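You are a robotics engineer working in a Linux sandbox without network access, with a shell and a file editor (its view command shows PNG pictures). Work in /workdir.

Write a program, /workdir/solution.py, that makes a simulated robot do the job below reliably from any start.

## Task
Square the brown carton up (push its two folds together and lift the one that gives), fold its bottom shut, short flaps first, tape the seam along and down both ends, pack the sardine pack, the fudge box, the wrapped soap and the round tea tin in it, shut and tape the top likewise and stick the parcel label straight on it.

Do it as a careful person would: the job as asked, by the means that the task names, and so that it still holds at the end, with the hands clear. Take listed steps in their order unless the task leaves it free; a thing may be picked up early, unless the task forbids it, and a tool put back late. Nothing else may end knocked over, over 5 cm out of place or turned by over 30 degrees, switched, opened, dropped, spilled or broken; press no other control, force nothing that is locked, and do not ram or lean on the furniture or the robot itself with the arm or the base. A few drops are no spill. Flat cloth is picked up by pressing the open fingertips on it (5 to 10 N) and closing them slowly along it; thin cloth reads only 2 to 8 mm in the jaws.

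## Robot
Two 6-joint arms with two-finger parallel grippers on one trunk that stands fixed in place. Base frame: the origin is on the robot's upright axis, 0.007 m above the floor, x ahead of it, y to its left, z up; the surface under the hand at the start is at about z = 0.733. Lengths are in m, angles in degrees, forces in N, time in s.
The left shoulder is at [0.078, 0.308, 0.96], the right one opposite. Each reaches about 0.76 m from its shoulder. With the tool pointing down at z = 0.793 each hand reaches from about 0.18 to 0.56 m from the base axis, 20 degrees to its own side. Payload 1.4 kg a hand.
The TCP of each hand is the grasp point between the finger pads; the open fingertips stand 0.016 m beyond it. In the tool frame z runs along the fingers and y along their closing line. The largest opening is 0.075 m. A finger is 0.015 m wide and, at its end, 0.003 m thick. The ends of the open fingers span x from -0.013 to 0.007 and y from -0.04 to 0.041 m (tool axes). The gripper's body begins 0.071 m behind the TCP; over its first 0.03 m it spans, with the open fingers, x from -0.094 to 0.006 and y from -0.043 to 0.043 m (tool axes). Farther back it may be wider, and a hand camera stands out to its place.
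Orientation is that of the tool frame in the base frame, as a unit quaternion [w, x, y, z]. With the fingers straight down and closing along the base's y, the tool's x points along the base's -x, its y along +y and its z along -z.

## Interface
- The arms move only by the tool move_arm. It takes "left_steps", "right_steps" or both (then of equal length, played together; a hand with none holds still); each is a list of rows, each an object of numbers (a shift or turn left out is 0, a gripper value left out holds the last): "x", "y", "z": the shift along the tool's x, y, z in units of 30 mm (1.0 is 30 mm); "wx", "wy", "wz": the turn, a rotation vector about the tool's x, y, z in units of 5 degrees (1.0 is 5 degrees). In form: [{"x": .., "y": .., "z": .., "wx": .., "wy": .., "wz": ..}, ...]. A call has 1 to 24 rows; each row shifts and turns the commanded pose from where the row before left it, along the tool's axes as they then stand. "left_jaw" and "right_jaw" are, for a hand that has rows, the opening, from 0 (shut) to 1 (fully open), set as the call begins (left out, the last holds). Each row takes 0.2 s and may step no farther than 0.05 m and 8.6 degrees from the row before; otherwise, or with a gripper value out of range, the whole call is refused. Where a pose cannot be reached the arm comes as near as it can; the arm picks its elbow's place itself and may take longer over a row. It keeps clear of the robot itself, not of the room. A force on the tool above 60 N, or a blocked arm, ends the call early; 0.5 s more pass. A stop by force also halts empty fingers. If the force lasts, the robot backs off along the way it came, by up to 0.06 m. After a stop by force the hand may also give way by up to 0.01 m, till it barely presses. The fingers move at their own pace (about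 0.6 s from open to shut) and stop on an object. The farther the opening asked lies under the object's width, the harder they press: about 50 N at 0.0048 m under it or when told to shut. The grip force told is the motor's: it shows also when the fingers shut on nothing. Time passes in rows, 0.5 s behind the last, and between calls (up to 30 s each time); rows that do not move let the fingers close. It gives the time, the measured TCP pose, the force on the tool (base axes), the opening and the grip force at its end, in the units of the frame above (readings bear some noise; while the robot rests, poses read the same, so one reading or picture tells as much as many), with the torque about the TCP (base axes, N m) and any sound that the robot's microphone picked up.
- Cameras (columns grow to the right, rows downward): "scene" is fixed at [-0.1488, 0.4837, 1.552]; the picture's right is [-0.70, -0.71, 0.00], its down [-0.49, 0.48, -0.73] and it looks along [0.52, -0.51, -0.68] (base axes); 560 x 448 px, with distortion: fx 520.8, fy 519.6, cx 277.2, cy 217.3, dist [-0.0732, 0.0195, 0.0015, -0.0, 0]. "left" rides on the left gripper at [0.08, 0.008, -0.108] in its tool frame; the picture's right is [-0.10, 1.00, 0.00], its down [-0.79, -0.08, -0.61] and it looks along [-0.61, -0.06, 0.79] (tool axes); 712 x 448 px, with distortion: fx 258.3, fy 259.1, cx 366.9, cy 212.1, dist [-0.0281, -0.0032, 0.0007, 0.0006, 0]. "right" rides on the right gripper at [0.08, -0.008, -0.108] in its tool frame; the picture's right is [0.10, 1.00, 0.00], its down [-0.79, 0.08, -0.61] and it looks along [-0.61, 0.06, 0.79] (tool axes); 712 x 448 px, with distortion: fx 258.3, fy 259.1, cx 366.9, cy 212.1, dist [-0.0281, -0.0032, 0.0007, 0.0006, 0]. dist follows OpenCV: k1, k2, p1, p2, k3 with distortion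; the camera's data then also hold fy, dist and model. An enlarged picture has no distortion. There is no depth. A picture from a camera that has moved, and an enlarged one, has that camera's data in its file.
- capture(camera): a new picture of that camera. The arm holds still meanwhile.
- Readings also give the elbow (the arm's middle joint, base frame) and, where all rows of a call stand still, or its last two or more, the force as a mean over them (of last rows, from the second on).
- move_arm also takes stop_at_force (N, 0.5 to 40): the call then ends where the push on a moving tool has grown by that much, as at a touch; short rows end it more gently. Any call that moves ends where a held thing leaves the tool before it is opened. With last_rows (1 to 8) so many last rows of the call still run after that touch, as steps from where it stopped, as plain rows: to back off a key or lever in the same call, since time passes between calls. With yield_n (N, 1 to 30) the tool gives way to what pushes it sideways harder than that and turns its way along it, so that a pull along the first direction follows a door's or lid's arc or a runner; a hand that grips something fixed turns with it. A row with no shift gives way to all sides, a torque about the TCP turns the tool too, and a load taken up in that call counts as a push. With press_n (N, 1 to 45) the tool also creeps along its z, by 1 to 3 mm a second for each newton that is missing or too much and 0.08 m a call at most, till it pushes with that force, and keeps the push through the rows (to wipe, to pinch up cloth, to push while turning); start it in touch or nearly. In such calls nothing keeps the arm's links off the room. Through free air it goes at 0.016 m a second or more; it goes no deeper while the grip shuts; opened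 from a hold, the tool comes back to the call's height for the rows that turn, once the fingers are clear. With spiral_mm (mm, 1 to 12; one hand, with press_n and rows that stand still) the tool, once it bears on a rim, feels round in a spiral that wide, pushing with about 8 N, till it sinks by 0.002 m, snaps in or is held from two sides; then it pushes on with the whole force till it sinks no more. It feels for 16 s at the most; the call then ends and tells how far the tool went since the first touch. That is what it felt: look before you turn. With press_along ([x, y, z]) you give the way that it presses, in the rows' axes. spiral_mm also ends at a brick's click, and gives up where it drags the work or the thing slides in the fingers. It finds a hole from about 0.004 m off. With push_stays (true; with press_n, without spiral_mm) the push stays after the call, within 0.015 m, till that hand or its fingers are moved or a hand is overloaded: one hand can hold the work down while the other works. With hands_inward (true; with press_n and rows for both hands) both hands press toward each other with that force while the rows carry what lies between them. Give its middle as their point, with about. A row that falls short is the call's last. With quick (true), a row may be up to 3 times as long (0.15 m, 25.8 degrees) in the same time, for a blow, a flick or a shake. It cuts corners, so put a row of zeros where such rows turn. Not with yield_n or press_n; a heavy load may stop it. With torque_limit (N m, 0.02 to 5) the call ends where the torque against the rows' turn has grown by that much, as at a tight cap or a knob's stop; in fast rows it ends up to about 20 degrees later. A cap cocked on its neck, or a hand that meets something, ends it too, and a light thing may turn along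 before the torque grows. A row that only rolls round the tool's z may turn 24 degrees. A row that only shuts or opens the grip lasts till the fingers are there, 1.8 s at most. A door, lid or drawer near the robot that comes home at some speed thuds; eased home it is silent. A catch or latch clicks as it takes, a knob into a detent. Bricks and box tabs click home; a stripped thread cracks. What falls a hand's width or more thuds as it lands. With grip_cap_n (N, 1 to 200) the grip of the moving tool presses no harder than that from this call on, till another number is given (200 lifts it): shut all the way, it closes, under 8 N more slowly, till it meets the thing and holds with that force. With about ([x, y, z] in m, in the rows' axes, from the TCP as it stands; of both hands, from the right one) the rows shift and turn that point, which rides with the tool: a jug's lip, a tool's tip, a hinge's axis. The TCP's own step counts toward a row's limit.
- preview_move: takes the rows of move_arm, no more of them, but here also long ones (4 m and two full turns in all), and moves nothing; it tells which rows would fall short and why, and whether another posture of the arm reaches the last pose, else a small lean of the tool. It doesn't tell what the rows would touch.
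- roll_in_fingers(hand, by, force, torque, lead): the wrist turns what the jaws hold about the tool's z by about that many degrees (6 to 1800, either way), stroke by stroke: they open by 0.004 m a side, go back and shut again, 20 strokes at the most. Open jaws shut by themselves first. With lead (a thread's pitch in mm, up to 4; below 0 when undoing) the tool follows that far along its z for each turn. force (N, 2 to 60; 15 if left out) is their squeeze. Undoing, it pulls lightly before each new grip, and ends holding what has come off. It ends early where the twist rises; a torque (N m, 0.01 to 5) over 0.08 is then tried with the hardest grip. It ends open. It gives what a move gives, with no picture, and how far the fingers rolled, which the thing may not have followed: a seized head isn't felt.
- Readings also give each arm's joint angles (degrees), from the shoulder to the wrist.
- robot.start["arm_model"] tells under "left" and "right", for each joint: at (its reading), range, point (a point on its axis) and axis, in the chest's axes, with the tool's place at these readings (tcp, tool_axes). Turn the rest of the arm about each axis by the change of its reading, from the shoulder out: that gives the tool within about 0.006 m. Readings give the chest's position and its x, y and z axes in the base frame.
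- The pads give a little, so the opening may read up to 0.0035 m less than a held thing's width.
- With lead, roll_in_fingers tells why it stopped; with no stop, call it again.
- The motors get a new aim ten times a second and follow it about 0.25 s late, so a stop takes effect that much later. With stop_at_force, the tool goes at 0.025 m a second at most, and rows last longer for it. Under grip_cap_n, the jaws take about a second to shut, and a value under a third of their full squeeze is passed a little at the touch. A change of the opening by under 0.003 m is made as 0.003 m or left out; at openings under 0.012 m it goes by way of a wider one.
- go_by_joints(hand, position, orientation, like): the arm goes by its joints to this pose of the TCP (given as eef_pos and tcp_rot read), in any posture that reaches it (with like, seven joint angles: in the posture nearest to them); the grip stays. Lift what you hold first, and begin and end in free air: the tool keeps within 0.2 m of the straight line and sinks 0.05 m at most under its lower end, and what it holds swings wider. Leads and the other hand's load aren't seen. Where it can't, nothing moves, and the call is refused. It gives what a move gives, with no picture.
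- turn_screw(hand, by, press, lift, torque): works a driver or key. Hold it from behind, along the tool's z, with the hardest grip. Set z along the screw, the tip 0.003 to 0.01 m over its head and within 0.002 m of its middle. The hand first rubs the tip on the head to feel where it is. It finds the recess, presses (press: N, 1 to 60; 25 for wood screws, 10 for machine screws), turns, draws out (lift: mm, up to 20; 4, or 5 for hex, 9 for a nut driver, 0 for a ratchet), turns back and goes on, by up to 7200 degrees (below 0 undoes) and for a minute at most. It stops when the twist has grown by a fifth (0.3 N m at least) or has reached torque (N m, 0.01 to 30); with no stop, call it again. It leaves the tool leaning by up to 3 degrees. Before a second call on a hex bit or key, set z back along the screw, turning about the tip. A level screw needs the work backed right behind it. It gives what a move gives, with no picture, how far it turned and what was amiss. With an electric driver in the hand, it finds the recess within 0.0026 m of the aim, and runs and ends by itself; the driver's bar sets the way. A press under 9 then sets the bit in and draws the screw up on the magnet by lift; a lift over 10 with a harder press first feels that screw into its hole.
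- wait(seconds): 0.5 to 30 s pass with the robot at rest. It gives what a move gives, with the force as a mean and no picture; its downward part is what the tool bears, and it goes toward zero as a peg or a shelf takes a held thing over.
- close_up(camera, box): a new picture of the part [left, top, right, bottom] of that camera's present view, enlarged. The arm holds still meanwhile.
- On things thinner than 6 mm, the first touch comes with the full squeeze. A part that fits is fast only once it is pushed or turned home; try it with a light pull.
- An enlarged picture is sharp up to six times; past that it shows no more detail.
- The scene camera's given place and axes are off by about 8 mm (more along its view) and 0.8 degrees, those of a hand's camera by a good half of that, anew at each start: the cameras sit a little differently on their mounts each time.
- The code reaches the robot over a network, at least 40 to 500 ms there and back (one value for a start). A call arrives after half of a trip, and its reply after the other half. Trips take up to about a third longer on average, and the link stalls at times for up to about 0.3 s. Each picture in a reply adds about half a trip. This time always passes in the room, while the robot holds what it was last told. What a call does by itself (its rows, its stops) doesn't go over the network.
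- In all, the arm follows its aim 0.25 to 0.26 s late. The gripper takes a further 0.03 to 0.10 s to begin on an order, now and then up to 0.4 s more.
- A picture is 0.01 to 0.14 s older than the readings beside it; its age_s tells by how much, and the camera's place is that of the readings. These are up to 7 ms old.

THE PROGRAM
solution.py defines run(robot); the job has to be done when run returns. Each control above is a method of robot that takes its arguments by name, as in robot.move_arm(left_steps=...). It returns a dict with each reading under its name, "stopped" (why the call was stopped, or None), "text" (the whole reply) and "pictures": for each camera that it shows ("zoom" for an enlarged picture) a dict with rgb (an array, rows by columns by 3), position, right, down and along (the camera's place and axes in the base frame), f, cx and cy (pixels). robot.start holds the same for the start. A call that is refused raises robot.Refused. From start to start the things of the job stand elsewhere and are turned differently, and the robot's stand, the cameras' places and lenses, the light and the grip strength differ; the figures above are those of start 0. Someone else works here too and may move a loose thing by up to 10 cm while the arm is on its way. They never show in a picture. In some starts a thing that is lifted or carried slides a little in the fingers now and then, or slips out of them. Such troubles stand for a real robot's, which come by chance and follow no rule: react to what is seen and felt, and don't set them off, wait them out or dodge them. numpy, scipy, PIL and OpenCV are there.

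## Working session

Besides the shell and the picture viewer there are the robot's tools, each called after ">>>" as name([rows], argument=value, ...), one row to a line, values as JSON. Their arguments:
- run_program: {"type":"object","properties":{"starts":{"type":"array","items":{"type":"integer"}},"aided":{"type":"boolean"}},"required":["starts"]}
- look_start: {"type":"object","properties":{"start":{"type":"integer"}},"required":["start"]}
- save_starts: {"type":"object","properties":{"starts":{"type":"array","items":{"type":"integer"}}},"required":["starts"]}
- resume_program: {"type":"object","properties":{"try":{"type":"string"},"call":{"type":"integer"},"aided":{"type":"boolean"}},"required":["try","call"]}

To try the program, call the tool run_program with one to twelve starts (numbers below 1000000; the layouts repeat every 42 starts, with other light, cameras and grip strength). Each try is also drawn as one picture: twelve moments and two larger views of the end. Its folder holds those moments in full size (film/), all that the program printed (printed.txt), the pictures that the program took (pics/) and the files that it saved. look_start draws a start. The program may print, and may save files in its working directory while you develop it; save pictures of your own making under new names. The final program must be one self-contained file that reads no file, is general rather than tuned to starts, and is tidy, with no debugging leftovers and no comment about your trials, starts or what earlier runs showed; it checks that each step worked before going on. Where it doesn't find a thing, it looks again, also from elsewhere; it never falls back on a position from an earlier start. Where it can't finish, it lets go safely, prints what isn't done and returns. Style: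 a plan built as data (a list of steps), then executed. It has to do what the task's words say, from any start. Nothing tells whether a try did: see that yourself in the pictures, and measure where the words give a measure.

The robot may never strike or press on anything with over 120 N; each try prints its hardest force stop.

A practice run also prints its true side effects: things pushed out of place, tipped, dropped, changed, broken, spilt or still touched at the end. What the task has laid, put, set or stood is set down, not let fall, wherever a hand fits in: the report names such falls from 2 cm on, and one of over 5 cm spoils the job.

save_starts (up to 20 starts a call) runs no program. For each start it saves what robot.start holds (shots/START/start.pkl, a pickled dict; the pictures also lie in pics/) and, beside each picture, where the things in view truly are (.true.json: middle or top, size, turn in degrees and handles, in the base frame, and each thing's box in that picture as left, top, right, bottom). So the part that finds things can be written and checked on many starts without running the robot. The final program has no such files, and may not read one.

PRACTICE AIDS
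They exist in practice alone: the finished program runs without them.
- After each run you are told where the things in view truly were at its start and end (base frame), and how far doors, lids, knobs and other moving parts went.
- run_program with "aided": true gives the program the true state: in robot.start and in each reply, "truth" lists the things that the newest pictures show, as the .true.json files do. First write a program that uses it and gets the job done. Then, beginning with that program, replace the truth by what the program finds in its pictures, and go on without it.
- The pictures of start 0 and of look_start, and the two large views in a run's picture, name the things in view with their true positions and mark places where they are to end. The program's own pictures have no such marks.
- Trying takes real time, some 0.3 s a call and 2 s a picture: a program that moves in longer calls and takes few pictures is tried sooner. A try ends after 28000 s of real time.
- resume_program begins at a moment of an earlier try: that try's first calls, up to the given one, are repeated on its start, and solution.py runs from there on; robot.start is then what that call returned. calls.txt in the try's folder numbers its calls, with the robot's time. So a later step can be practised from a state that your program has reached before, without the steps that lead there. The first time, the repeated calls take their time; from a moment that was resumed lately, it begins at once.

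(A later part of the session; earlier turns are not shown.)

```bash
cd /workdir; cat p/job.py p/rig.py
```

```text
from labeller import *

# ---------------------------------------------------------------- the plan


class Job(Labeller):
    """Carries out the steps, and gets over mishaps."""

    def carefully(self, action, *arguments):
        """Do something that may fail without ending the job."""
        try:
            action(*arguments)
        except Failed as failure:
            print(f"  And {failure}.")
            log("  AND", failure)  #D

    def set_down(self):
        """If the hands carry the carton, lower it onto the table."""
        carriers = [side for side in SIDES if self.load[side].weight and not self.load[side].name]
        if carriers:
            landed = resting(self.carton, self.table)
            down, self.things["carton"] = landed.pose @ inv(self.carton.pose), landed
            self.load.update({side: Load() for side in carriers})
            self.move({side: down @ self.hand(side) for side in carriers}, 0.04, push=self.push)

    def draw_back(self, side):
        """Let go of all but what the hand is meant to carry, and raise it a little."""
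        load = self.load[side] = self.load[side]._replace(point=TIP)
        if load.name in SQUEEZE and self.opening(side) < 0.012:
            fallen = stances(load.name, self.table)[0]._replace(form=load.thing.form)
            self.things[load.name] = fallen._replace(pose=ground(self.hand(side) @ load.thing.pose, 0) @ fallen.pose)
            self.load[side] = Load()
        self.ease(side)
        if not load.name and 0.001 < self.opening(side) < 0.07:
            self.grip(side, max(0.04, self.opening(side) + 0.015))
        self.move({side: self.drawn_back(side, self.hand(side), 0.05)}, 0.08)

    def recover(self):
        """After a mishap: free both hands, take them away, and see how the carton stands."""
        self.carefully(self.wait, 2)
        self.carefully(self.set_down)
        for side in sorted(SIDES, key=lambda side: not self.load[side].name):
            self.carefully(self.draw_back, side)
        if self.home:
            for side in SIDES + SIDES[:1]:
                self.carefully(self.step_back, side)
            self.carefully(self.find_carton)

    def put_away(self, side):
        """Set down what the hand still holds."""
        load = self.load[side]
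        if load.name == "tape gun":
            self.return_gun(0)
        elif load.name == "label":
            self.lay_label(0)
        elif load.name:
            good = load.thing._replace(pose=ground(self.hand(side), self.table) @ load.grip @ load.thing.pose)
            self.put(side, self.setting_down(load.name, good))
        self.step_back(side)

    def carry_out(self, plan):
        """Gives the steps that could not be done."""
        n, failures = 0, [0] * len(plan)
        n = peek("start") or 0  #D
        while n < len(plan) and max(failures) < TRIES:
            step = plan[n]
            try:
                self.review()
                step.action(self, failures[n], *step.arguments)
                n += 1
                if peek("checkpoint", self, n, step.action.__name__): return []  #D
            except Failed as failure:
                print(f"Could not {step.what}: {failure}.")
                if peek("failed", self, n, step.action.__name__, failure): return []  #D
                failures[n] += 1
                self.recover()
                n -= step.back * (failures[n] < TRIES)
        for side in SIDES if self.home else ():
            self.carefully(self.put_away, side)
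        return plan[n:]


# A step is passed over if its result holds already. When it fails, the work goes on so many steps further back.
Step = namedtuple("Step", "what action arguments back", defaults=((), 0))
TRIES = 4

PLAN = [
    Step("find the things", Job.calibrate),
    Step("lay the flat carton handy", Job.lay_handy),
    Step("open the carton and stand it up", Job.open_up, back=1),
    Step("square the carton", Job.square, back=1),
    Step("crease the short bottom flaps", Job.crease_short, ["bottom"]),
    Step("fold the short bottom flaps", Job.fold_short, ["bottom"], back=1),
    Step("fold the long bottom flaps", Job.fold_long, ["bottom"], back=1),
    Step("set the carton handy for taping", Job.set_for_taping, ["bottom"]),
    Step("tape the bottom", Job.tape, ["bottom"]),
    Step("put the tape gun back", Job.return_gun),
    Step("turn the carton over", Job.turn_over),
    *[Step(f"pack the {name}", Job.pack, [name]) for name in GOODS],
    Step("set the carton handy for folding", Job.set_handy),
    Step("crease the short top flaps", Job.crease_short, ["top"], back=1),
    Step("fold the short top flaps", Job.fold_short, ["top"], back=2),
    Step("fold the long top flaps", Job.fold_long, ["top"], back=3),
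    Step("set the carton handy for taping", Job.set_for_taping, ["top"]),
    Step("tape the top", Job.tape, ["top"]),
    Step("put the tape gun back", Job.return_gun),
    Step("take the label", Job.take_label),
    Step("lay the label on the carton", Job.lay_label, back=1),
    Step("press the label down", Job.press_label),
]


def run(robot):
    left = Job(robot).carry_out(PLAN)
    print("Not done: " + "; ".join(step.what for step in left) + "." if left else "The parcel is packed, taped and labelled.")
from models import *

# ---------------------------------------------------------------- driving the robot

CAMERAS = SIDES + ("scene",)
OPEN, GENTLY = 0.075, 0.025

# The whole trim holds that of each arm, and then the scene camera's nudge.
ARM_SPREAD = np.repeat([0.009, 0.04, 0.0045, 0.007, 0.0025, 0.007], 3)
TRIM_SPREAD = np.r_[ARM_SPREAD, ARM_SPREAD, 0.008, 0.008, 0.014, [0.014] * 3]
TRIM_OF = {"left": slice(0, 18), "right": slice(18, 36), "scene": slice(36, 42)}

# What a hand carries, in the tool frame: balls that cover it, its weight and where that acts, and the point that it works with;
# then its name, the thing itself, and the tool's pose in its level frame.
Load = namedtuple("Load", "balls weight middle point name thing grip", defaults=(np.zeros((0, 4)), 0.0, TIP, TIP, None, None, None))
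Shot = namedtuple("Shot", "camera picture joints openings")


class Failed(Exception):
    """Something did not go as it should; the step may be tried again."""


def trimmed_eye(shot, trim):
    own = trim[..., TRIM_OF[shot.camera]]
    if shot.camera == "scene":
        return pose(shot.picture["position"], axes(shot.picture["along"], shot.picture["right"])) @ nudge(own)
    arm = Arm(shot.camera, own)
    return arm.forward(shot.joints[shot.camera] + arm.offsets) @ arm.mount


def trim_effect(shot, trim):
    """How each value of the trim nudges the shot's camera."""
    return offset(trimmed_eye(shot, trim), trimmed_eye(shot, trim + 1e-4 * np.eye(len(trim)))).T / 1e-4


class Rig:
    """The robot with true poses in and out: it makes up for joint offsets, friction and softness."""

    def __init__(self, robot):
        self.robot, self.reply, self.sounds = robot, robot.start, ""
        self.scene = robot.start["pictures"]["scene"]
        self.set_trim(0 * TRIM_SPREAD, np.diag(TRIM_SPREAD ** 2))
        self.greys = {camera: [] for camera in CAMERAS}
        self.load = {side: Load() for side in SIDES}
        self.friction = {side: FRICTION for side in SIDES}
        self.sent, self.aim, self.drag, self.bias, self.push = {}, {}, {}, {}, {}
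        self.restart(*SIDES)

    def set_trim(self, trim, doubt):
        self.trim, self.trim_doubt = trim, doubt
        self.arms = {side: Arm(side, trim[TRIM_OF[side]]) for side in SIDES}

    def restart(self, *sides):
        """Take the measured poses as the commanded ones, as the robot does after a stop."""
        for side in sides:
            self.sent[side], self.aim[side] = self.reading(side), self.joints(side)
            self.drag[side], self.bias[side], self.push[side] = np.zeros(6), np.zeros(6), np.zeros(3)

    def regain(self, side):
        """Command a hand to where it is, since its command isn't known after a row that fell short."""
        here = self.reply
        self.restart(side)
        self.call("go_by_joints", hand=side, position=here[side + "_eef_pos"], orientation=here[side + "_tcp_rot"], like=here[side + "_joint angles"])

    def call(self, control, **arguments):
        try:
            reply = getattr(self.robot, control)(**arguments)
        except self.robot.Refused as refusal:
            raise Failed(f"{control} was refused: {refusal}") from refusal
        peek("call", self, control, reply)  #D
        if "left_eef_pos" in reply:
            self.reply = reply
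        self.sounds += " ".join(line for line in reply["text"].split("\n") if "heard" in line)
        return reply

    def reading(self, side):
        return pose(self.reply[side + "_eef_pos"], Rotation.from_quat(np.roll(self.reply[side + "_tcp_rot"], -1)).as_matrix())

    def joints(self, side):
        return AS_READ[side].inverse(self.reading(side))[0] + self.arms[side].offsets

    def hand(self, side):
        return self.arms[side].forward(self.joints(side))

    def point(self, side):
        """Where the fingertips, or the working point of what they hold, are."""
        return apply(self.hand(side), self.load[side].point)

    def lag(self, side):
        """From the working point to where it should be."""
        return apply(self.arms[side].forward(self.aim[side]), self.load[side].point) - self.point(side)

    def opening(self, side):
        return self.reply[side + "_grip_width"]

    def is_empty(self, side):
        """Whether the jaws stand open or shut, with nothing that they are meant to hold."""
        return not (0.0005 < self.opening(side) < 0.015 or self.load[side].name or self.load[side].weight)

    def give(self, side, q, force):
        """How far the joints yield under the hand's load and this push."""
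        load = self.load[side]
        torque = np.einsum("...ij,...i", self.arms[side].jacobian(q, load.point), force) + load.weight * self.arms[side].jacobian(q, load.middle)[..., 2, :]
        return torque / STIFFNESS

    def rubbing(self, side, q):
        """How far friction holds the joints back, going the way they last went."""
        return self.drag[side] * self.friction[side] * [1, 1 + 0.8 * max(math.sin(q[1]), -0.3), 1, 1, 1, 1]

    def effort(self, side):
        """The force that the working point exerts, as the joints' yielding shows it."""
        q = self.joints(side)
        strain = AS_READ[side].inverse(self.sent[side])[0] + self.arms[side].offsets - q - self.give(side, q, np.zeros(3)) - self.rubbing(side, q)
        return np.linalg.lstsq(self.arms[side].jacobian(q, self.load[side].point).T / (STIFFNESS * FRICTION)[:, None], strain / FRICTION, rcond=None)[0]

    def leads(self, side, path, forces):
        """By how much the command must run ahead of each joint vector, against friction and softness."""
        at, drags = self.joints(side), []
        for q in path + 0.2 * (self.give(side, path, forces) - self.give(side, path, self.push[side])):
            moving = 1 - np.exp(-((q - at) / 0.004) ** 2)
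            self.drag[side] = self.drag[side] + moving * (np.sign(q - at) - self.drag[side])
            at = at + moving * (q - at)
            drags.append(self.rubbing(side, q))
        return np.array(drags) + self.bias[side] - self.arms[side].offsets + self.give(side, path, forces)

    def learn_friction(self, side):
        """After a move through free air: joints that fell short have more friction than was thought."""
        short = np.clip((self.aim[side] - self.joints(side)) * self.drag[side] ** 3, -0.015, 0.015)
        self.friction[side] = np.clip(self.friction[side] + 0.2 * short, 0.3 * FRICTION, 2.5 * FRICTION)

    def play(self, paths, push=None, jaws=None, **options):
        """Take the arms through joint vectors, one a row, while their pushes change to the given ones."""
        commands = {}
        for side, path in paths.items():
            forces = np.linspace(self.push[side], (push or {}).get(side, np.zeros(3)), len(path) + 1)[1:]
            wanted = admissible(side, path + self.leads(side, path, forces), max(self.opening(side), (jaws or {}).get(side, 0)))
            commands[side] = np.vstack([AS_READ[side].inverse(self.sent[side])[0], wanted])
            self.aim[side], self.push[side] = path[-1], forces[-1]
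        steps = [gap(P[:-1], P[1:]) for side, Q in commands.items() for P in [AS_READ[side].forward(Q)]]
        parts = np.max([np.maximum(far / 0.046, turned / 8) for far, turned in steps], 0).astype(int) + 1
        poses = {side: AS_READ[side].forward(np.concatenate([np.linspace(a, b, n + 1)[1:] for a, b, n in zip(Q, Q[1:], parts)]))
                 for side, Q in commands.items()}
        options.update({side + "_jaw": float(np.clip(width / OPEN, 0, 1)) for side, width in (jaws or {}).items()})
        for first in range(0, parts.sum(), 24):
            for side, P in poses.items():
                P = np.array([self.sent[side], *P[first:first + 24]])
                rows = offset(P[:-1], P[1:]) / np.repeat([0.03, math.radians(5)], 3)
                options[side + "_steps"] = [dict(zip(("x", "y", "z", "wx", "wy", "wz"), row)) for row in rows.tolist()]
            reply = self.call("move_arm", **options)
            self.sent.update({side: P[first:first + 24][-1] for side, P in poses.items()})
            log("     strain", {k: (mm(gap(self.sent[k], self.reading(k))[0]), round(gap(self.sent[k], self.reading(k))[1])) for k in poses}, parts.sum()) if max(gap(self.sent[k], self.reading(k))[0] for k in poses) > 0.1 else None  #D
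            if any(f"{side} hand): the held thing left" in (reply["stopped"] or "") and self.is_empty(side) for side in SIDES):
                done = sum(np.linalg.norm(path - self.joints(side), axis=1) for side, path in paths.items()).argmin()
                self.sent = {side: self.reading(side) for side in SIDES}
                return self.play({side: paths.get(side, np.array([self.aim[side]] * len(parts)))[done:] for side in SIDES}, self.push)
            if reply["stopped"]:
                self.restart(*SIDES)
                raise Failed(reply["stopped"])
            if "out of reach" in reply["text"]:
                self.restart(*paths)
                for side in paths:
                    self.regain(side)
                raise Failed("a pose was out of reach")
        for side in paths:
            if np.linalg.norm(self.lag(side)) > 0.055:
                log("   lag", mm(self.lag(side)), self.effort(side).round())  #D
                raise Failed(f"the {side} hand was held up")

    def move(self, goals, speed=0.12, rest=0, **options):
        """Move hands in straight lines to a pose each, or through equally many."""
        ways = {side: np.array([self.arms[side].forward(self.aim[side]), *np.reshape(goal, (-1, 4, 4))]) for side, goal in goals.items()}
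        steps = [gap(P[:-1], P[1:]) for P in ways.values()]
        parts = np.max([np.maximum(far, turned / 250) / (0.2 * speed) for far, turned in steps], 0).astype(int) + 1
        paths = {}
        for side, P in ways.items():
            poses = np.concatenate([blend(A, B, np.linspace(0, 1, n + 1)[1:]) for A, B, n in zip(P, P[1:], parts)] + [P[-1:]] * rest)
            paths[side], margin = self.arms[side].inverse(poses)
            if margin.min() < -8:
                raise Failed(f"the {side} arm cannot go that way")
        self.play(paths, **options)

    def creep(self, goals, within=0.003, tries=3, most=12.0, loose=None, **options):
        """Move, then make up for what the hands lack, but not along the loose ways or beyond a force. True if they got there."""
        for left in range(tries)[::-1]:
            self.move(goals, **options)
            goals, lacks = {side: self.arms[side].forward(self.aim[side]) for side in goals}, {}
            for side, goal in goals.items():
                ways = np.reshape((loose or {}).get(side, []), (-1, 3))
                goal = pose(-ways.T @ ways @ self.lag(side)) @ goal
                far, turned = gap(goal @ pose(self.load[side].point), self.hand(side) @ pose(self.load[side].point))
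                if max(far, 0.0012 * turned) > within:
                    lacks[side] = np.clip(self.arms[side].inverse(goal)[0] - self.joints(side), -0.15, 0.15)
            if not lacks:
                return True
            for side, lack in lacks.items() if left else ():
                strain = np.linalg.norm(self.effort(side) - self.push[side]) / most
                kept = np.median([0 * lack, self.bias[side], self.bias[side] + lack], 0)
                self.bias[side] = np.where(lack * self.drag[side] > 0, self.bias[side] + lack, kept) / max(1, strain)
        return False

    def ease(self, *sides, **push):
        """Let hands stay where they are, with no strain left in the arms but the pushes given."""
        self.bias.update({side: np.zeros(6) for side in sides})
        self.play({side: np.array([self.joints(side)] * 3) for side in sides}, push)

    def lift_off(self, side):
        """Take fingertips off what they press on: backwards, as they may have dug in, and up."""
        self.ease(side)
        self.move({side: pose(np.outer([0.004, 0.03], Z)) @ self.hand(side) @ pose(-0.02 * Z)}, 0.05)

    def grip(self, side, width, force=200):
        """Set the jaws and give the opening that they come to. Opening leaves the cap on their force as it is."""
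        cap = {} if width else {"grip_cap_n": force}
        for _ in range(1 if force > 50 else 8):
            before = self.opening(side)
            self.play({side: np.array([self.aim[side]] * (4 if force > 50 else 10))}, self.push, {side: width}, **cap)
            if abs(self.opening(side) - before) < 0.001:
                break
        return self.opening(side)

    def wait(self, seconds):
        self.call("wait", seconds=seconds)

    def snapshot(self, camera, picture):
        return Shot(camera, picture, {side: self.joints(side) - self.arms[side].offsets for side in SIDES}, {side: self.opening(side) for side in SIDES})

    def shoot(self, camera, around=None):
        """A new picture; the scene camera's is enlarged to the points given."""
        if around is not None and camera == "scene":
            size = np.array(self.scene["rgb"].shape[1::-1])
            local = apply(inv(trimmed_eye(self.snapshot(camera, self.scene), self.trim)), around)
            pixels = local[:, :2] / local[:, 2:] * self.scene["f"] + [self.scene["cx"], self.scene["cy"]]
            half = size * np.clip((0.5 * np.ptp(pixels, axis=0) + 25) / size, 0.1, 0.5).max()
            middle = np.clip((pixels.min(0) + pixels.max(0)) / 2, half, size - half)
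            box = np.r_[middle - half, middle + half].astype(int).tolist()
            return self.snapshot(camera, self.call("close_up", camera=camera, box=box)["pictures"]["zoom"])
        return self.snapshot(camera, self.call("capture", camera=camera)["pictures"][camera])

    def view(self, shot):
        effect, camera = trim_effect(shot, self.trim), shot.camera
        play = np.repeat([0.0004, 0.0004] if camera == "scene" else np.multiply([0.0015, 0.005], 1 + np.linalg.norm(self.push[camera]) / 3), 3)
        lumps = [lump for side in SIDES for lump in self.arms[side].lumps(shot.joints[side] + self.arms[side].offsets, shot.openings[side], side == camera)]
        return View(shot.picture, trimmed_eye(shot, self.trim), np.linalg.cholesky(effect @ self.trim_doubt @ effect.T + np.diag(play ** 2)),
                    lumps, np.median(self.greys[camera], 0) if self.greys[camera] else None)
```

```bash
cd /workdir; cat p/planner.py p/handler.py
```

```text
from rig import *

# ---------------------------------------------------------------- planning moves

# One moment of a move: a pose for each candidate, the jaws' opening, the solids to keep off,
# those that the fingertips may touch, balls that cover what is held, and the other arm's joints.
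Stage = namedtuple("Stage", "poses opening solids touched held other", defaults=((), np.zeros((0, 4)), None))
Choice = namedtuple("Choice", "cost side poses index")

# A hand's tips, the corners of its body and its camera.
HAND_ENDS = np.vstack([[*TIP, 0], hand_parts(0)[2], hand_parts(0)[4][-1]])


def tool_turns():
    """An even spread of tool orientations, from level to straight down."""
    n = np.arange(160) + 0.5
    z = 0.05 - 1.05 * n / len(n)
    ways = np.c_[np.sqrt(1 - z * z) * np.cos(2.39996 * n), np.sqrt(1 - z * z) * np.sin(2.39996 * n), z]
    return (axes(ways, X)[:, None] @ rot(Z, np.arange(0, 360, 20))).reshape(-1, 3, 3)


ANY_TURN = tool_turns()


def tip_at(point, R):
    """Tool poses that put the fingertips at the point."""
    return pose(point - R @ TIP, R)


def balls_round(solids, frame):
    """Balls that roughly cover solids, in the given frame."""
    balls = []
    for solid in moved(inv(frame), solids):
        r = max(min(solid.half), 0.008)
        inside = np.maximum(np.array(solid.half) - r, 0) * (1 if solid.sides == 4 else 0.8)
        centres = grid(*[np.linspace(-h, h, int(2 * h / (r + 0.025)) + 2) if h > 0.005 else [0] for h in inside])
        balls.append(np.c_[apply(solid.pose, centres), np.full(len(centres), r)])
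    return np.concatenate(balls)


def viewpoints(side, target, distances, elevations):
    """Tool poses whose camera sees the target just beyond the fingertips."""
    far, around, down, roll = grid(distances, range(0, 360, 15), elevations, range(0, 360, 20)).T
    looking = rot(Z, around) @ rot(Y, down + 90)
    return pose(target - far[:, None] * looking[:, :, 2], looking @ rot(Z, roll) @ rot(X, -18)) @ inv(MOUNT[side])


def stacked(stages):
    return np.array(np.broadcast_arrays(*[np.reshape(stage.poses, (-1, 4, 4)) for stage in stages]))


def cheapest(choices):
    return min(choices, key=lambda choice: choice[0])


class Planner(Rig):
    """Knows where the things are, and finds postures and ways that keep off them."""

    def __init__(self, robot):
        super().__init__(robot)
        self.table, self.things = 0.74, {}

    def solids(self, *but):
        return [solid for name, thing in self.things.items() if name not in but for solid in shape(name, thing)]

    def cramp(self, side, Q, stage, room=None):
        """How much each ball of the arm lacks of its clearance at each joint vector: 0 for nothing, 1 at a touch."""
        hand = np.vstack(hand_parts(stage.opening) + [stage.held])
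        centres, radii = self.arms[side].balls(Q, hand)
        behind = np.ones(len(radii))
        behind[:len(hand)] = np.r_[TIP[2] - hand[:len(hand) - len(stage.held), 2], np.full(len(stage.held), 0.009)]
        want = np.clip(0.3 * behind, 0.004, 0.022) if room is None else np.full(len(radii), room)
        firm = (behind > 0.01) | (room is not None)
        lack = np.maximum(1 - (centres[..., 2] - radii - self.table - 1.5 * (room or 0)) / want, 0) * firm
        lack = np.maximum(lack, 1.2 - off_trunk(side, Q - self.arms[side].offsets, hand) / 0.024)
        flat = centres.reshape(-1, len(radii), 3)
        middles = flat.mean(0)
        sweep = np.linalg.norm(flat - middles, axis=2).max(0) + radii + want
        for solids, counted in ((stage.solids, True), (stage.touched, firm)):
            for solid in solids:
                near = np.flatnonzero((distance(middles, solid) < sweep) & counted)
                if len(near):
                    lack[..., near] = np.maximum(lack[..., near], 1 - (distance(centres[..., near, :], solid) - radii[near]) / want[near])
        big = np.flatnonzero((radii > 0.0075) | (behind < 0.005))
        own = big[big < len(hand)]
        upper = carry(self.arms[side].frames(Q)[1], np.outer([0, 0.06, 0.12, 0.18], [0, 0, 1, 0]))
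        for others, size in ((upper, 0.045), (SHOULDER[side] + POLE, 0.062)):
            apart = np.linalg.norm(centres[..., own, None, :] - others[..., None, :, :], axis=-1).min(-1) - radii[own] - size
            lack[..., own] = np.maximum(lack[..., own], 1.5 - apart / 0.03)
        if stage.other is not None:
            other = OTHER[side]
            others, sizes = self.arms[other].balls(stage.other, np.vstack(hand_parts(self.opening(other)) + [self.load[other].balls]))
            mine, others = centres[..., big, :], np.vstack([others, SHOULDER[other] + POLE])
            radii, sizes = (r + 0.008 * (r > 0.033) for r in (radii[big], np.r_[sizes, [0.056] * len(POLE)]))
            apart = np.sqrt(np.maximum((mine ** 2).sum(-1)[..., None] + (others ** 2).sum(-1) - 2 * mine @ others.T, 0))
            lack[..., big] = np.maximum(lack[..., big], 1 - ((apart - sizes).min(-1) - radii) / (0.03 + min(room or 0, 0.03)))
        return lack

    def rate(self, side, stages, prefer=0.0, stay=0.01, slack=np.inf):
        """What each candidate costs in reach and clearance; those that cannot come within slack of the best get no cost."""
        Q, margin = self.arms[side].inverse(stacked(stages))
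        margin = np.minimum(margin, 84 - np.degrees(np.abs(Q[..., 4]))).min(0)
        cost = prefer + 2 * np.maximum(0, 1 - margin / 20) ** 2 + (12 - margin) * (margin < 2) + stay * ((Q[0] - self.aim[side]) ** 2).sum(-1)
        cost = cost + 10 * (np.abs(np.diff(Q, axis=0)) > 2.2).any((0, 2))
        order, total = np.argsort(cost), np.full(len(cost), np.inf)
        for first in range(0, min(len(order), 1500), 150):
            batch = order[first:first + 150]
            if first and cost[batch[0]] > min(total.min() + slack, cost.min() + 10):
                break
            lack = np.array([self.cramp(side, q[batch], stage).max(-1) for q, stage in zip(Q, stages)])
            total[batch] = cost[batch] + 4 * lack.max(0) ** 2
            if total[batch].min() == total.min():  #D
                n = total[batch].argmin()  #D
                self.why = (side, round(total.min(), 2), "margin", round(margin[batch[n]]), "lack", lack[:, n].round(1), "q", np.degrees(Q[0, batch[n]]).round())  #D
        return total

    def choose(self, side, stages, prefer=0.0, stay=0.01):
        """The candidate that is best within reach and clear of things at all stages."""
        total = self.rate(side, stages, prefer, stay, -0.2)
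        WHYS[total.min()] = self.why  #D
        return Choice(total.min(), side, stacked(stages)[:, total.argmin()], total.argmin())

    def route(self, side, goal, stage):
        """Joint vectors, a row apart, along a smooth way to the goal that keeps off everything."""
        start, chance = self.aim[side], np.random.default_rng(int(10 * self.reply["time"]))

        def ways(bows, count):
            u = (0.5 - 0.5 * np.cos(np.linspace(0, math.pi, count)))[:, None]
            return start + u * (goal - start) + np.hstack([9 * u * (1 - u) ** 3, 16 * (u - u * u) ** 2, 9 * u ** 3 * (1 - u)]) @ bows

        ends = self.cramp(side, np.array([start, goal]), stage, 0.03)
        ends = np.maximum(ends, np.minimum(0.3, ends.max(1, keepdims=True)))
        places = self.arms[side].forward(np.array([start, goal]))[:, :3, 3]

        def costs(bows):
            Q = ways(bows, 26)[:, 1:-1]
            away = np.linalg.norm(self.arms[side].forward(Q)[..., None, :3, 3] - places, axis=-1)
            lack = np.maximum(self.cramp(side, Q, stage, 0.03) - (ends * np.clip(1.1 - away[..., None] / 0.15, 0, 1)).max(-2), 0).max(-1)
            low = np.minimum(np.maximum(self.arms[side].limits()[0] + 0.1, [-3, -1.3, -1.2, -3, -1.3, -3]), np.minimum(start, goal))
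            high = np.maximum(np.minimum(self.arms[side].limits()[1] - 0.1, [3, 3, 3, 3, 1.3, 3]), np.maximum(start, goal))
            beyond = np.maximum(0, np.maximum(low - Q, Q - high)).sum((1, 2))
            length = np.linalg.norm(np.diff(Q, axis=1) * [1, 1, 1, 0.5, 0.5, 0.3], axis=2).sum(1)
            return 5 * (lack ** 2).sum(1) + 20 * beyond, length, lack.max(1)

        raised = np.array([[0, -0.3, 0, 0.3, 0, 0], [0, 0, -0.3, 0.3, 0, 0], [0, -0.3, -0.1, 0, 0, 0], [0, -0.3, 0.15, 0, 0, 0]])
        bows = np.concatenate([np.zeros((1, 3, 6))] + [raised[:, None] * np.array(shares)[:, None] * size for size in (0.4, 1, 1.8)
                                                       for shares in ((1, 0, 0), (0, 0, 1), (0.8, 0, 0.8))])
        for width in (0.3, 0.2, 0.4, 0.15, 0.3, 0.1, 0.15, 0.07, 0.05, 0.03):
            harm, length, worst = costs(bows)
            order = np.argsort(harm + length)
            best = bows[order[0]]
            if harm[order[0]] < 0.1:
                break
            noise = chance.normal(size=(50, 3, 6)) * width * chance.uniform(0.1, 1, (50, 3, 1))
            bows = np.concatenate([bows[order[:5]], bows[order[np.arange(50) % 5]] * chance.uniform(0.8, 1.1, (50, 1, 1)) + noise])
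        if harm[order[0]] > 0.3:  #D
            log("   route", side, "harm", harm[order[0]], "worst", worst[order[0]], "ends", ends, "length", length[order[0]])  #D
        if worst[order[0]] > 0.9:
            raise Failed(f"the {side} arm has no free way")
        Q = ways(best, 100)
        far, turned = gap(self.arms[side].forward(Q[:-1]), self.arms[side].forward(Q[1:]))
        rows = np.r_[0, np.cumsum(np.max([far / 0.04, turned / 7, np.abs(np.diff(Q, axis=0)).max(1) / 0.17], 0))]
        at = np.linspace(0, rows[-1], int(rows[-1]) + 2)[1:]
        return np.transpose([np.interp(np.r_[at[:-1], rows[-1] - min(0.3, 0.3 * rows[-1]), rows[-1]], rows, column) for column in Q.T])

    def go(self, side, goal, opening=None, but=()):
        """Take a hand through free air to a pose."""
        widest = max(self.opening(side), opening or 0)
        stage = Stage(goal, widest, self.solids(*but), (), self.load[side].balls, self.joints(OTHER[side]))
        self.bias[side] = np.zeros(6)
        self.play({side: self.route(side, self.arms[side].inverse(goal)[0], stage)}, jaws=None if opening is None else {side: opening})
        if not self.load[side].weight:
            self.learn_friction(side)

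    def drawn_back(self, side, start, up):
        """A pose this much higher that the hand can go straight to."""
        steps = np.c_[grid((-0.06, -0.03, 0, 0.03, 0.06), (-0.06, -0.03, 0, 0.03, 0.06)), np.full(25, up)]
        stages = [Stage(pose(share * steps) @ start, self.opening(side), (), self.solids(), self.load[side].balls, self.joints(OTHER[side]))
                  for share in (0.3, 0.6, 1)]
        return self.choose(side, stages, 5 * np.hypot(*steps[:, :2].T)).poses[-1]

    def nearness(self, side, Q, points):
        """How near the arm comes to the points, at one joint vector or many."""
        return KDTree(points).query(self.arms[side].balls(Q, HAND_ENDS)[0])[0].min(-1)

    def lookout(self, side, target, far=0.42, aside=0.3, keep_off=None):
        """Take a hand out of the other's way, and away from any points given, to where its camera sees the target."""
        poses = viewpoints(side, target, far * np.array([0.7, 0.85, 1, 1.15, 1.3]), (35, 45, 55, 65, 75))
        eyes = (poses @ MOUNT[side])[:, :3, 3] - target
        prefer = (30 * (np.linalg.norm(eyes, axis=1) - far) ** 2 + 4 * (unit(eyes)[:, 2] - 0.75) ** 2
                  + 60 * np.maximum(0, aside - SIGN[side] * (poses[:, 1, 3] - target[1])) ** 2
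                  + 200 * np.maximum(0, self.table + 0.24 - poses[:, 2, 3]) ** 2 + 200 * np.maximum(0, 0.15 - poses[:, 0, 3]) ** 2)
        Q, margin = self.arms[side].inverse(poses)
        fair = margin > min(0, margin.max() - 5)
        poses, prefer = poses[fair], prefer[fair]
        parts = self.arms[side].balls(Q[fair], hand_parts(0)[3])[0] - target
        prefer += np.maximum(0, 1 - np.linalg.norm(np.cross(parts, unit(self.scene["position"] - target)), axis=2) / 0.2).mean(1) * 3
        if keep_off is not None:
            prefer += (np.maximum(0, 0.2 - self.nearness(side, Q[fair], keep_off)) / 0.04) ** 2
        stage = Stage(poses, OPEN, self.solids(), (), self.load[side].balls, self.joints(OTHER[side]))
        self.go(side, self.choose(side, [stage], prefer, 0.03).poses[0])
from survey import *

# ---------------------------------------------------------------- keeping track of the things, picking and placing

FAIR, DOABLE = 3.0, 9.0
GUN_WEIGHT = 5.0


def ground(T, table):
    """The level frame on the table under a pose, with x along its heading."""
    return pose([*T[:2, 3], table], rot(Z, heading(T[:3, 0])))


def lying(carton):
    return bool(abs(carton.pose[2, 2]) < 0.7)


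def resting(carton, table):
    """The carton, let down or raised till it touches the table."""
    return carton._replace(pose=pose((table - corners(shape("carton", carton))[:, 2].min()) * Z) @ carton.pose)


def astray(name, one, other):
    """How far a thing in one state sticks out of where it is in the other."""
    first, second = (shape(name, thing) for thing in (one, other))
    points = np.concatenate([corners([s]) if s.sides == 4 else apply(s.pose, np.r_[np.eye(3), -np.eye(3)] * s.half) for s in first])
    return np.min([distance(points, solid) for solid in second], 0).max()


def cheapest_of(first_costs, plan, most=120):
    """Make plans in the order of their first costs for as long as that may pay. Gives the least sum of costs and its plan."""
    best = np.inf, None
    for n in np.argsort(first_costs)[:most]:
        if first_costs[n] + 0.5 < best[0]:
            cost, made = plan(n)
            best = cheapest([best, (first_costs[n] + cost, made)])
    return best


class Handler(Surveyor):
    """Keeps track of the things, which may be moved meanwhile, and of what the hands hold."""

    def __init__(self, robot):
        super().__init__(robot)
        self.shut, self.packed = set(), {}

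    @property
    def carton(self):
        return self.things["carton"]

    def find_near(self, name, views):
        """The best sighting of a loose thing where it was, or else round about."""
        thing, blockers = self.things[name], self.blockers(name)
        seen = refit(name, views, thing, blockers, form=np.full(len(thing.form), 0.02))
        if seen.score < 0.45:
            area = np.repeat(thing.pose[:2, 3], 2) + [-0.16, 0.16, -0.16, 0.16]
            ways = [way._replace(form=thing.form) for way in stances(name, self.table)]
            seen = max(seen, search(name, views, ways, area, blockers, lift=0.003, form=np.full(len(thing.form), 0.02)), key=lambda s: s.score + 0.08 * (s is seen))
        return seen

    def review(self):
        """Look over the bench, and note which of the loose things have been moved."""
        names = (self.things.keys() & self.home.keys()) - {"carton", "leaflet", *self.packed}
        views = self.look() if names else []
        for name in names:
            seen = self.find_near(name, views)
            if seen.score > 0.45 and astray(name, seen.thing, self.things[name]) > 0.012:
                peek("seen", self, name, views, seen)  #D
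                self.things[name] = seen.thing

    def hold(self, side, name, thing, grip):
        """From now on the thing, given in the tool's frame, rides with the hand."""
        self.things.pop(name, None)
        weight, middle = (GUN_WEIGHT, apply(thing.pose, GUN_MIDDLE)) if name == "tape gun" else (0.8 * (name in GOODS), TIP)
        self.load[side] = Load(balls_round(shape(name, thing), pose()), weight, middle, TIP, name, thing, grip)

    def check_held(self, side):
        """See that the hand still has its thing, and how that sits in the jaws by now."""
        load, hand = self.load[side], self.hand(side)
        if self.opening(side) < 0.012:
            raise Failed(f"the {load.name} slipped out of the jaws")

        def slid(v, frame=hand):
            return load.thing._replace(pose=frame @ nudge(v) @ load.thing.pose)

        views = self.look(around=corners(shape(load.name, slid(np.zeros(6)))))
        result = fit(views, lambda v: shape(load.name, slid(v)), np.zeros(6), [0.006, 0.002, 0.006, 0.02, 0.15, 0.02], self.blockers(load.name), 0.006)
        peek("fit", load.name, views, result.eyes, shape(load.name, slid(result.values)), result.match)  #D
        log("   held", load.name, result.match, result.count, mm(result.values[:3]), np.degrees(result.values[3:]).round(), peek("held", load.name, slid(result.values)))  #D
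        if result.match > 0.4:
            self.hold(side, load.name, slid(result.values, pose()), load.grip @ inv(nudge(result.values)))

    def unload(self, side):
        load = self.load[side]
        if load.name:
            self.things[load.name] = load.thing._replace(pose=self.hand(side) @ load.thing.pose)
        self.load[side] = Load()

    def release(self, side, opening):
        self.unload(side)
        self.ease(side)
        self.grip(side, opening)

    def make_way(self, choice, solids=()):
        """Take the other hand away if it is near where this one is to go, or where these solids will be."""
        other, Q = OTHER[choice.side], self.arms[choice.side].inverse(choice.poses)[0]
        passed = np.vstack([self.arms[choice.side].balls(Q, HAND_ENDS)[0].reshape(-1, 3), *[corners([solid]) for solid in solids]])
        if self.nearness(other, self.joints(other), passed) < 0.2:
            self.lookout(other, choice.poses[-1][:3, 3], 0.5, 0.42, passed)

    def fit_carton(self, views, guess, play):
        """Fit the carton, and try other angles for each flap that doesn't show where it should."""
        options = dict(blockers=self.blockers("carton"), lift=0.002, tilt=1.0)
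        seen = refit("carton", views, guess, form=play, **options)
        for n, hinge in enumerate(HINGES[1:], 1):
            if play[n] > 5 and seen.fit.proof[3 + n] < 8 and seen.score > SEEN:
                others = [refit("carton", views, bent(seen.thing, {hinge: a}), shift=0.003, twist=1, form=np.where(np.arange(9) == n, 15, 2),
                                spans=(20, 8, 4), **options) for a in range(0, 97, 24)]
                seen = max([seen] + others, key=lambda s: s.fit.proof.sum() + 3 * (s is seen))
        return seen

    def watch(self, *guesses, free=SIDES):
        """Look at the carton, and take the best fit from these guesses of its state. The free hands may move to see more."""
        guesses = guesses or [self.carton]
        middle = guesses[0].pose[:3, 3]
        plays = [0.2 if end in self.shut else 4 * 2 ** (up * guesses[0].pose[2, 2]) for end, up in ENDS.items()]
        play = np.r_[1 if self.shut else 8, np.repeat(plays, 4)]
        for attempt in range(3):
            for side in free if attempt else ():
                self.lookout(side, middle, 0.3 + 0.12 * attempt, 0.3 - 0.1 * attempt)
            views = self.look(around=None if attempt else middle + 1.2 * (corners(shape("carton", guesses[0])) - middle))
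            found = [self.fit_carton(views, guess, play) for guess in guesses]
            for guess in guesses if max(seen.score for seen in found) < 0.55 else ():
                way = guess._replace(pose=inv(ground(guess.pose, 0)) @ guess.pose)
                yaws = heading(guess.pose[:3, 0]) + np.arange(-80, 81, 10)
                for place in likely_places(views, shape("carton", way), np.repeat(middle[:2], 2) + [-0.2, 0.2, -0.2, 0.2], yaws, 3):
                    found.append(self.fit_carton(views, way._replace(pose=place @ way.pose), play))
            seen = max(found, key=lambda s: s.score + 0.03 * (s is found[0]))
            peek("seen", self, "carton", views, seen)  #D
            if seen.score > 0.5 - 0.05 * attempt:
                self.things["carton"] = seen.thing
                return seen.thing
        raise Failed("the carton is not as it should be")

    def find_carton(self):
        """Find the carton, on whichever face it has come to rest and however far it is open."""
        stiff = flap_angles(self.carton, SHORT, "bottom").min() > 60
        ways = grid([90], (0, 90, 180, 270)) if stiff else grid((2, 25, 50, 75, 100), (90, 180))
        guesses = [bent(self.carton, {"corner": corner})._replace(pose=ground(self.carton.pose, 0) @ turn(X, roll)) for corner, roll in ways]
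        return self.watch(*[resting(guess, self.table) for guess in [self.carton] + guesses])

    def check_still(self, carton, within=0.012):
        """With the hands about to touch it: see that the carton is where it was."""
        far, turned = gap(self.watch(carton, free=()).pose, carton.pose)
        if far > within or turned > 5:
            raise Failed("the carton was moved")

    def step_back(self, *sides):
        for side in sides or SIDES:
            self.lookout(side, self.carton.pose[:3, 3])

    def crowding(self, places, solids, others, room, overhang):
        """What it costs to move solids by each of these poses: for nearness to the others and to the rim of the free table."""
        balls = balls_round(solids, pose())
        centres = carry(places, balls)
        near = np.min([(distance(centres, solid) - balls[:, 3]).min(-1) for solid in others], 0)
        outward = unit(np.roll(self.free, -1, 0) - self.free)[:, ::-1] * [1, -1]
        beyond = (centres[..., :2] @ outward.T - (outward * self.free).sum(1)).max((-1, -2))
        return 6 * np.maximum(0, 1 - near / room) ** 2 + 20 * (near < 0) + 5 * (near < room / 4) + (np.maximum(0, beyond) / overhang) ** 2

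    def come_to(self, choices, openings=(0.0, 0.0), most=DOABLE):
        """Take each hand through free air to the first pose of its choice, and settle it there."""
        for choice in choices:
            if choice.cost > most:
                raise Failed(f"the {choice.side} hand lacks reach or room")
        for choice, opening in zip(choices, openings):
            self.go(choice.side, choice.poses[0], opening)
        self.creep({choice.side: choice.poses[0] for choice in choices}, tries=2)
```

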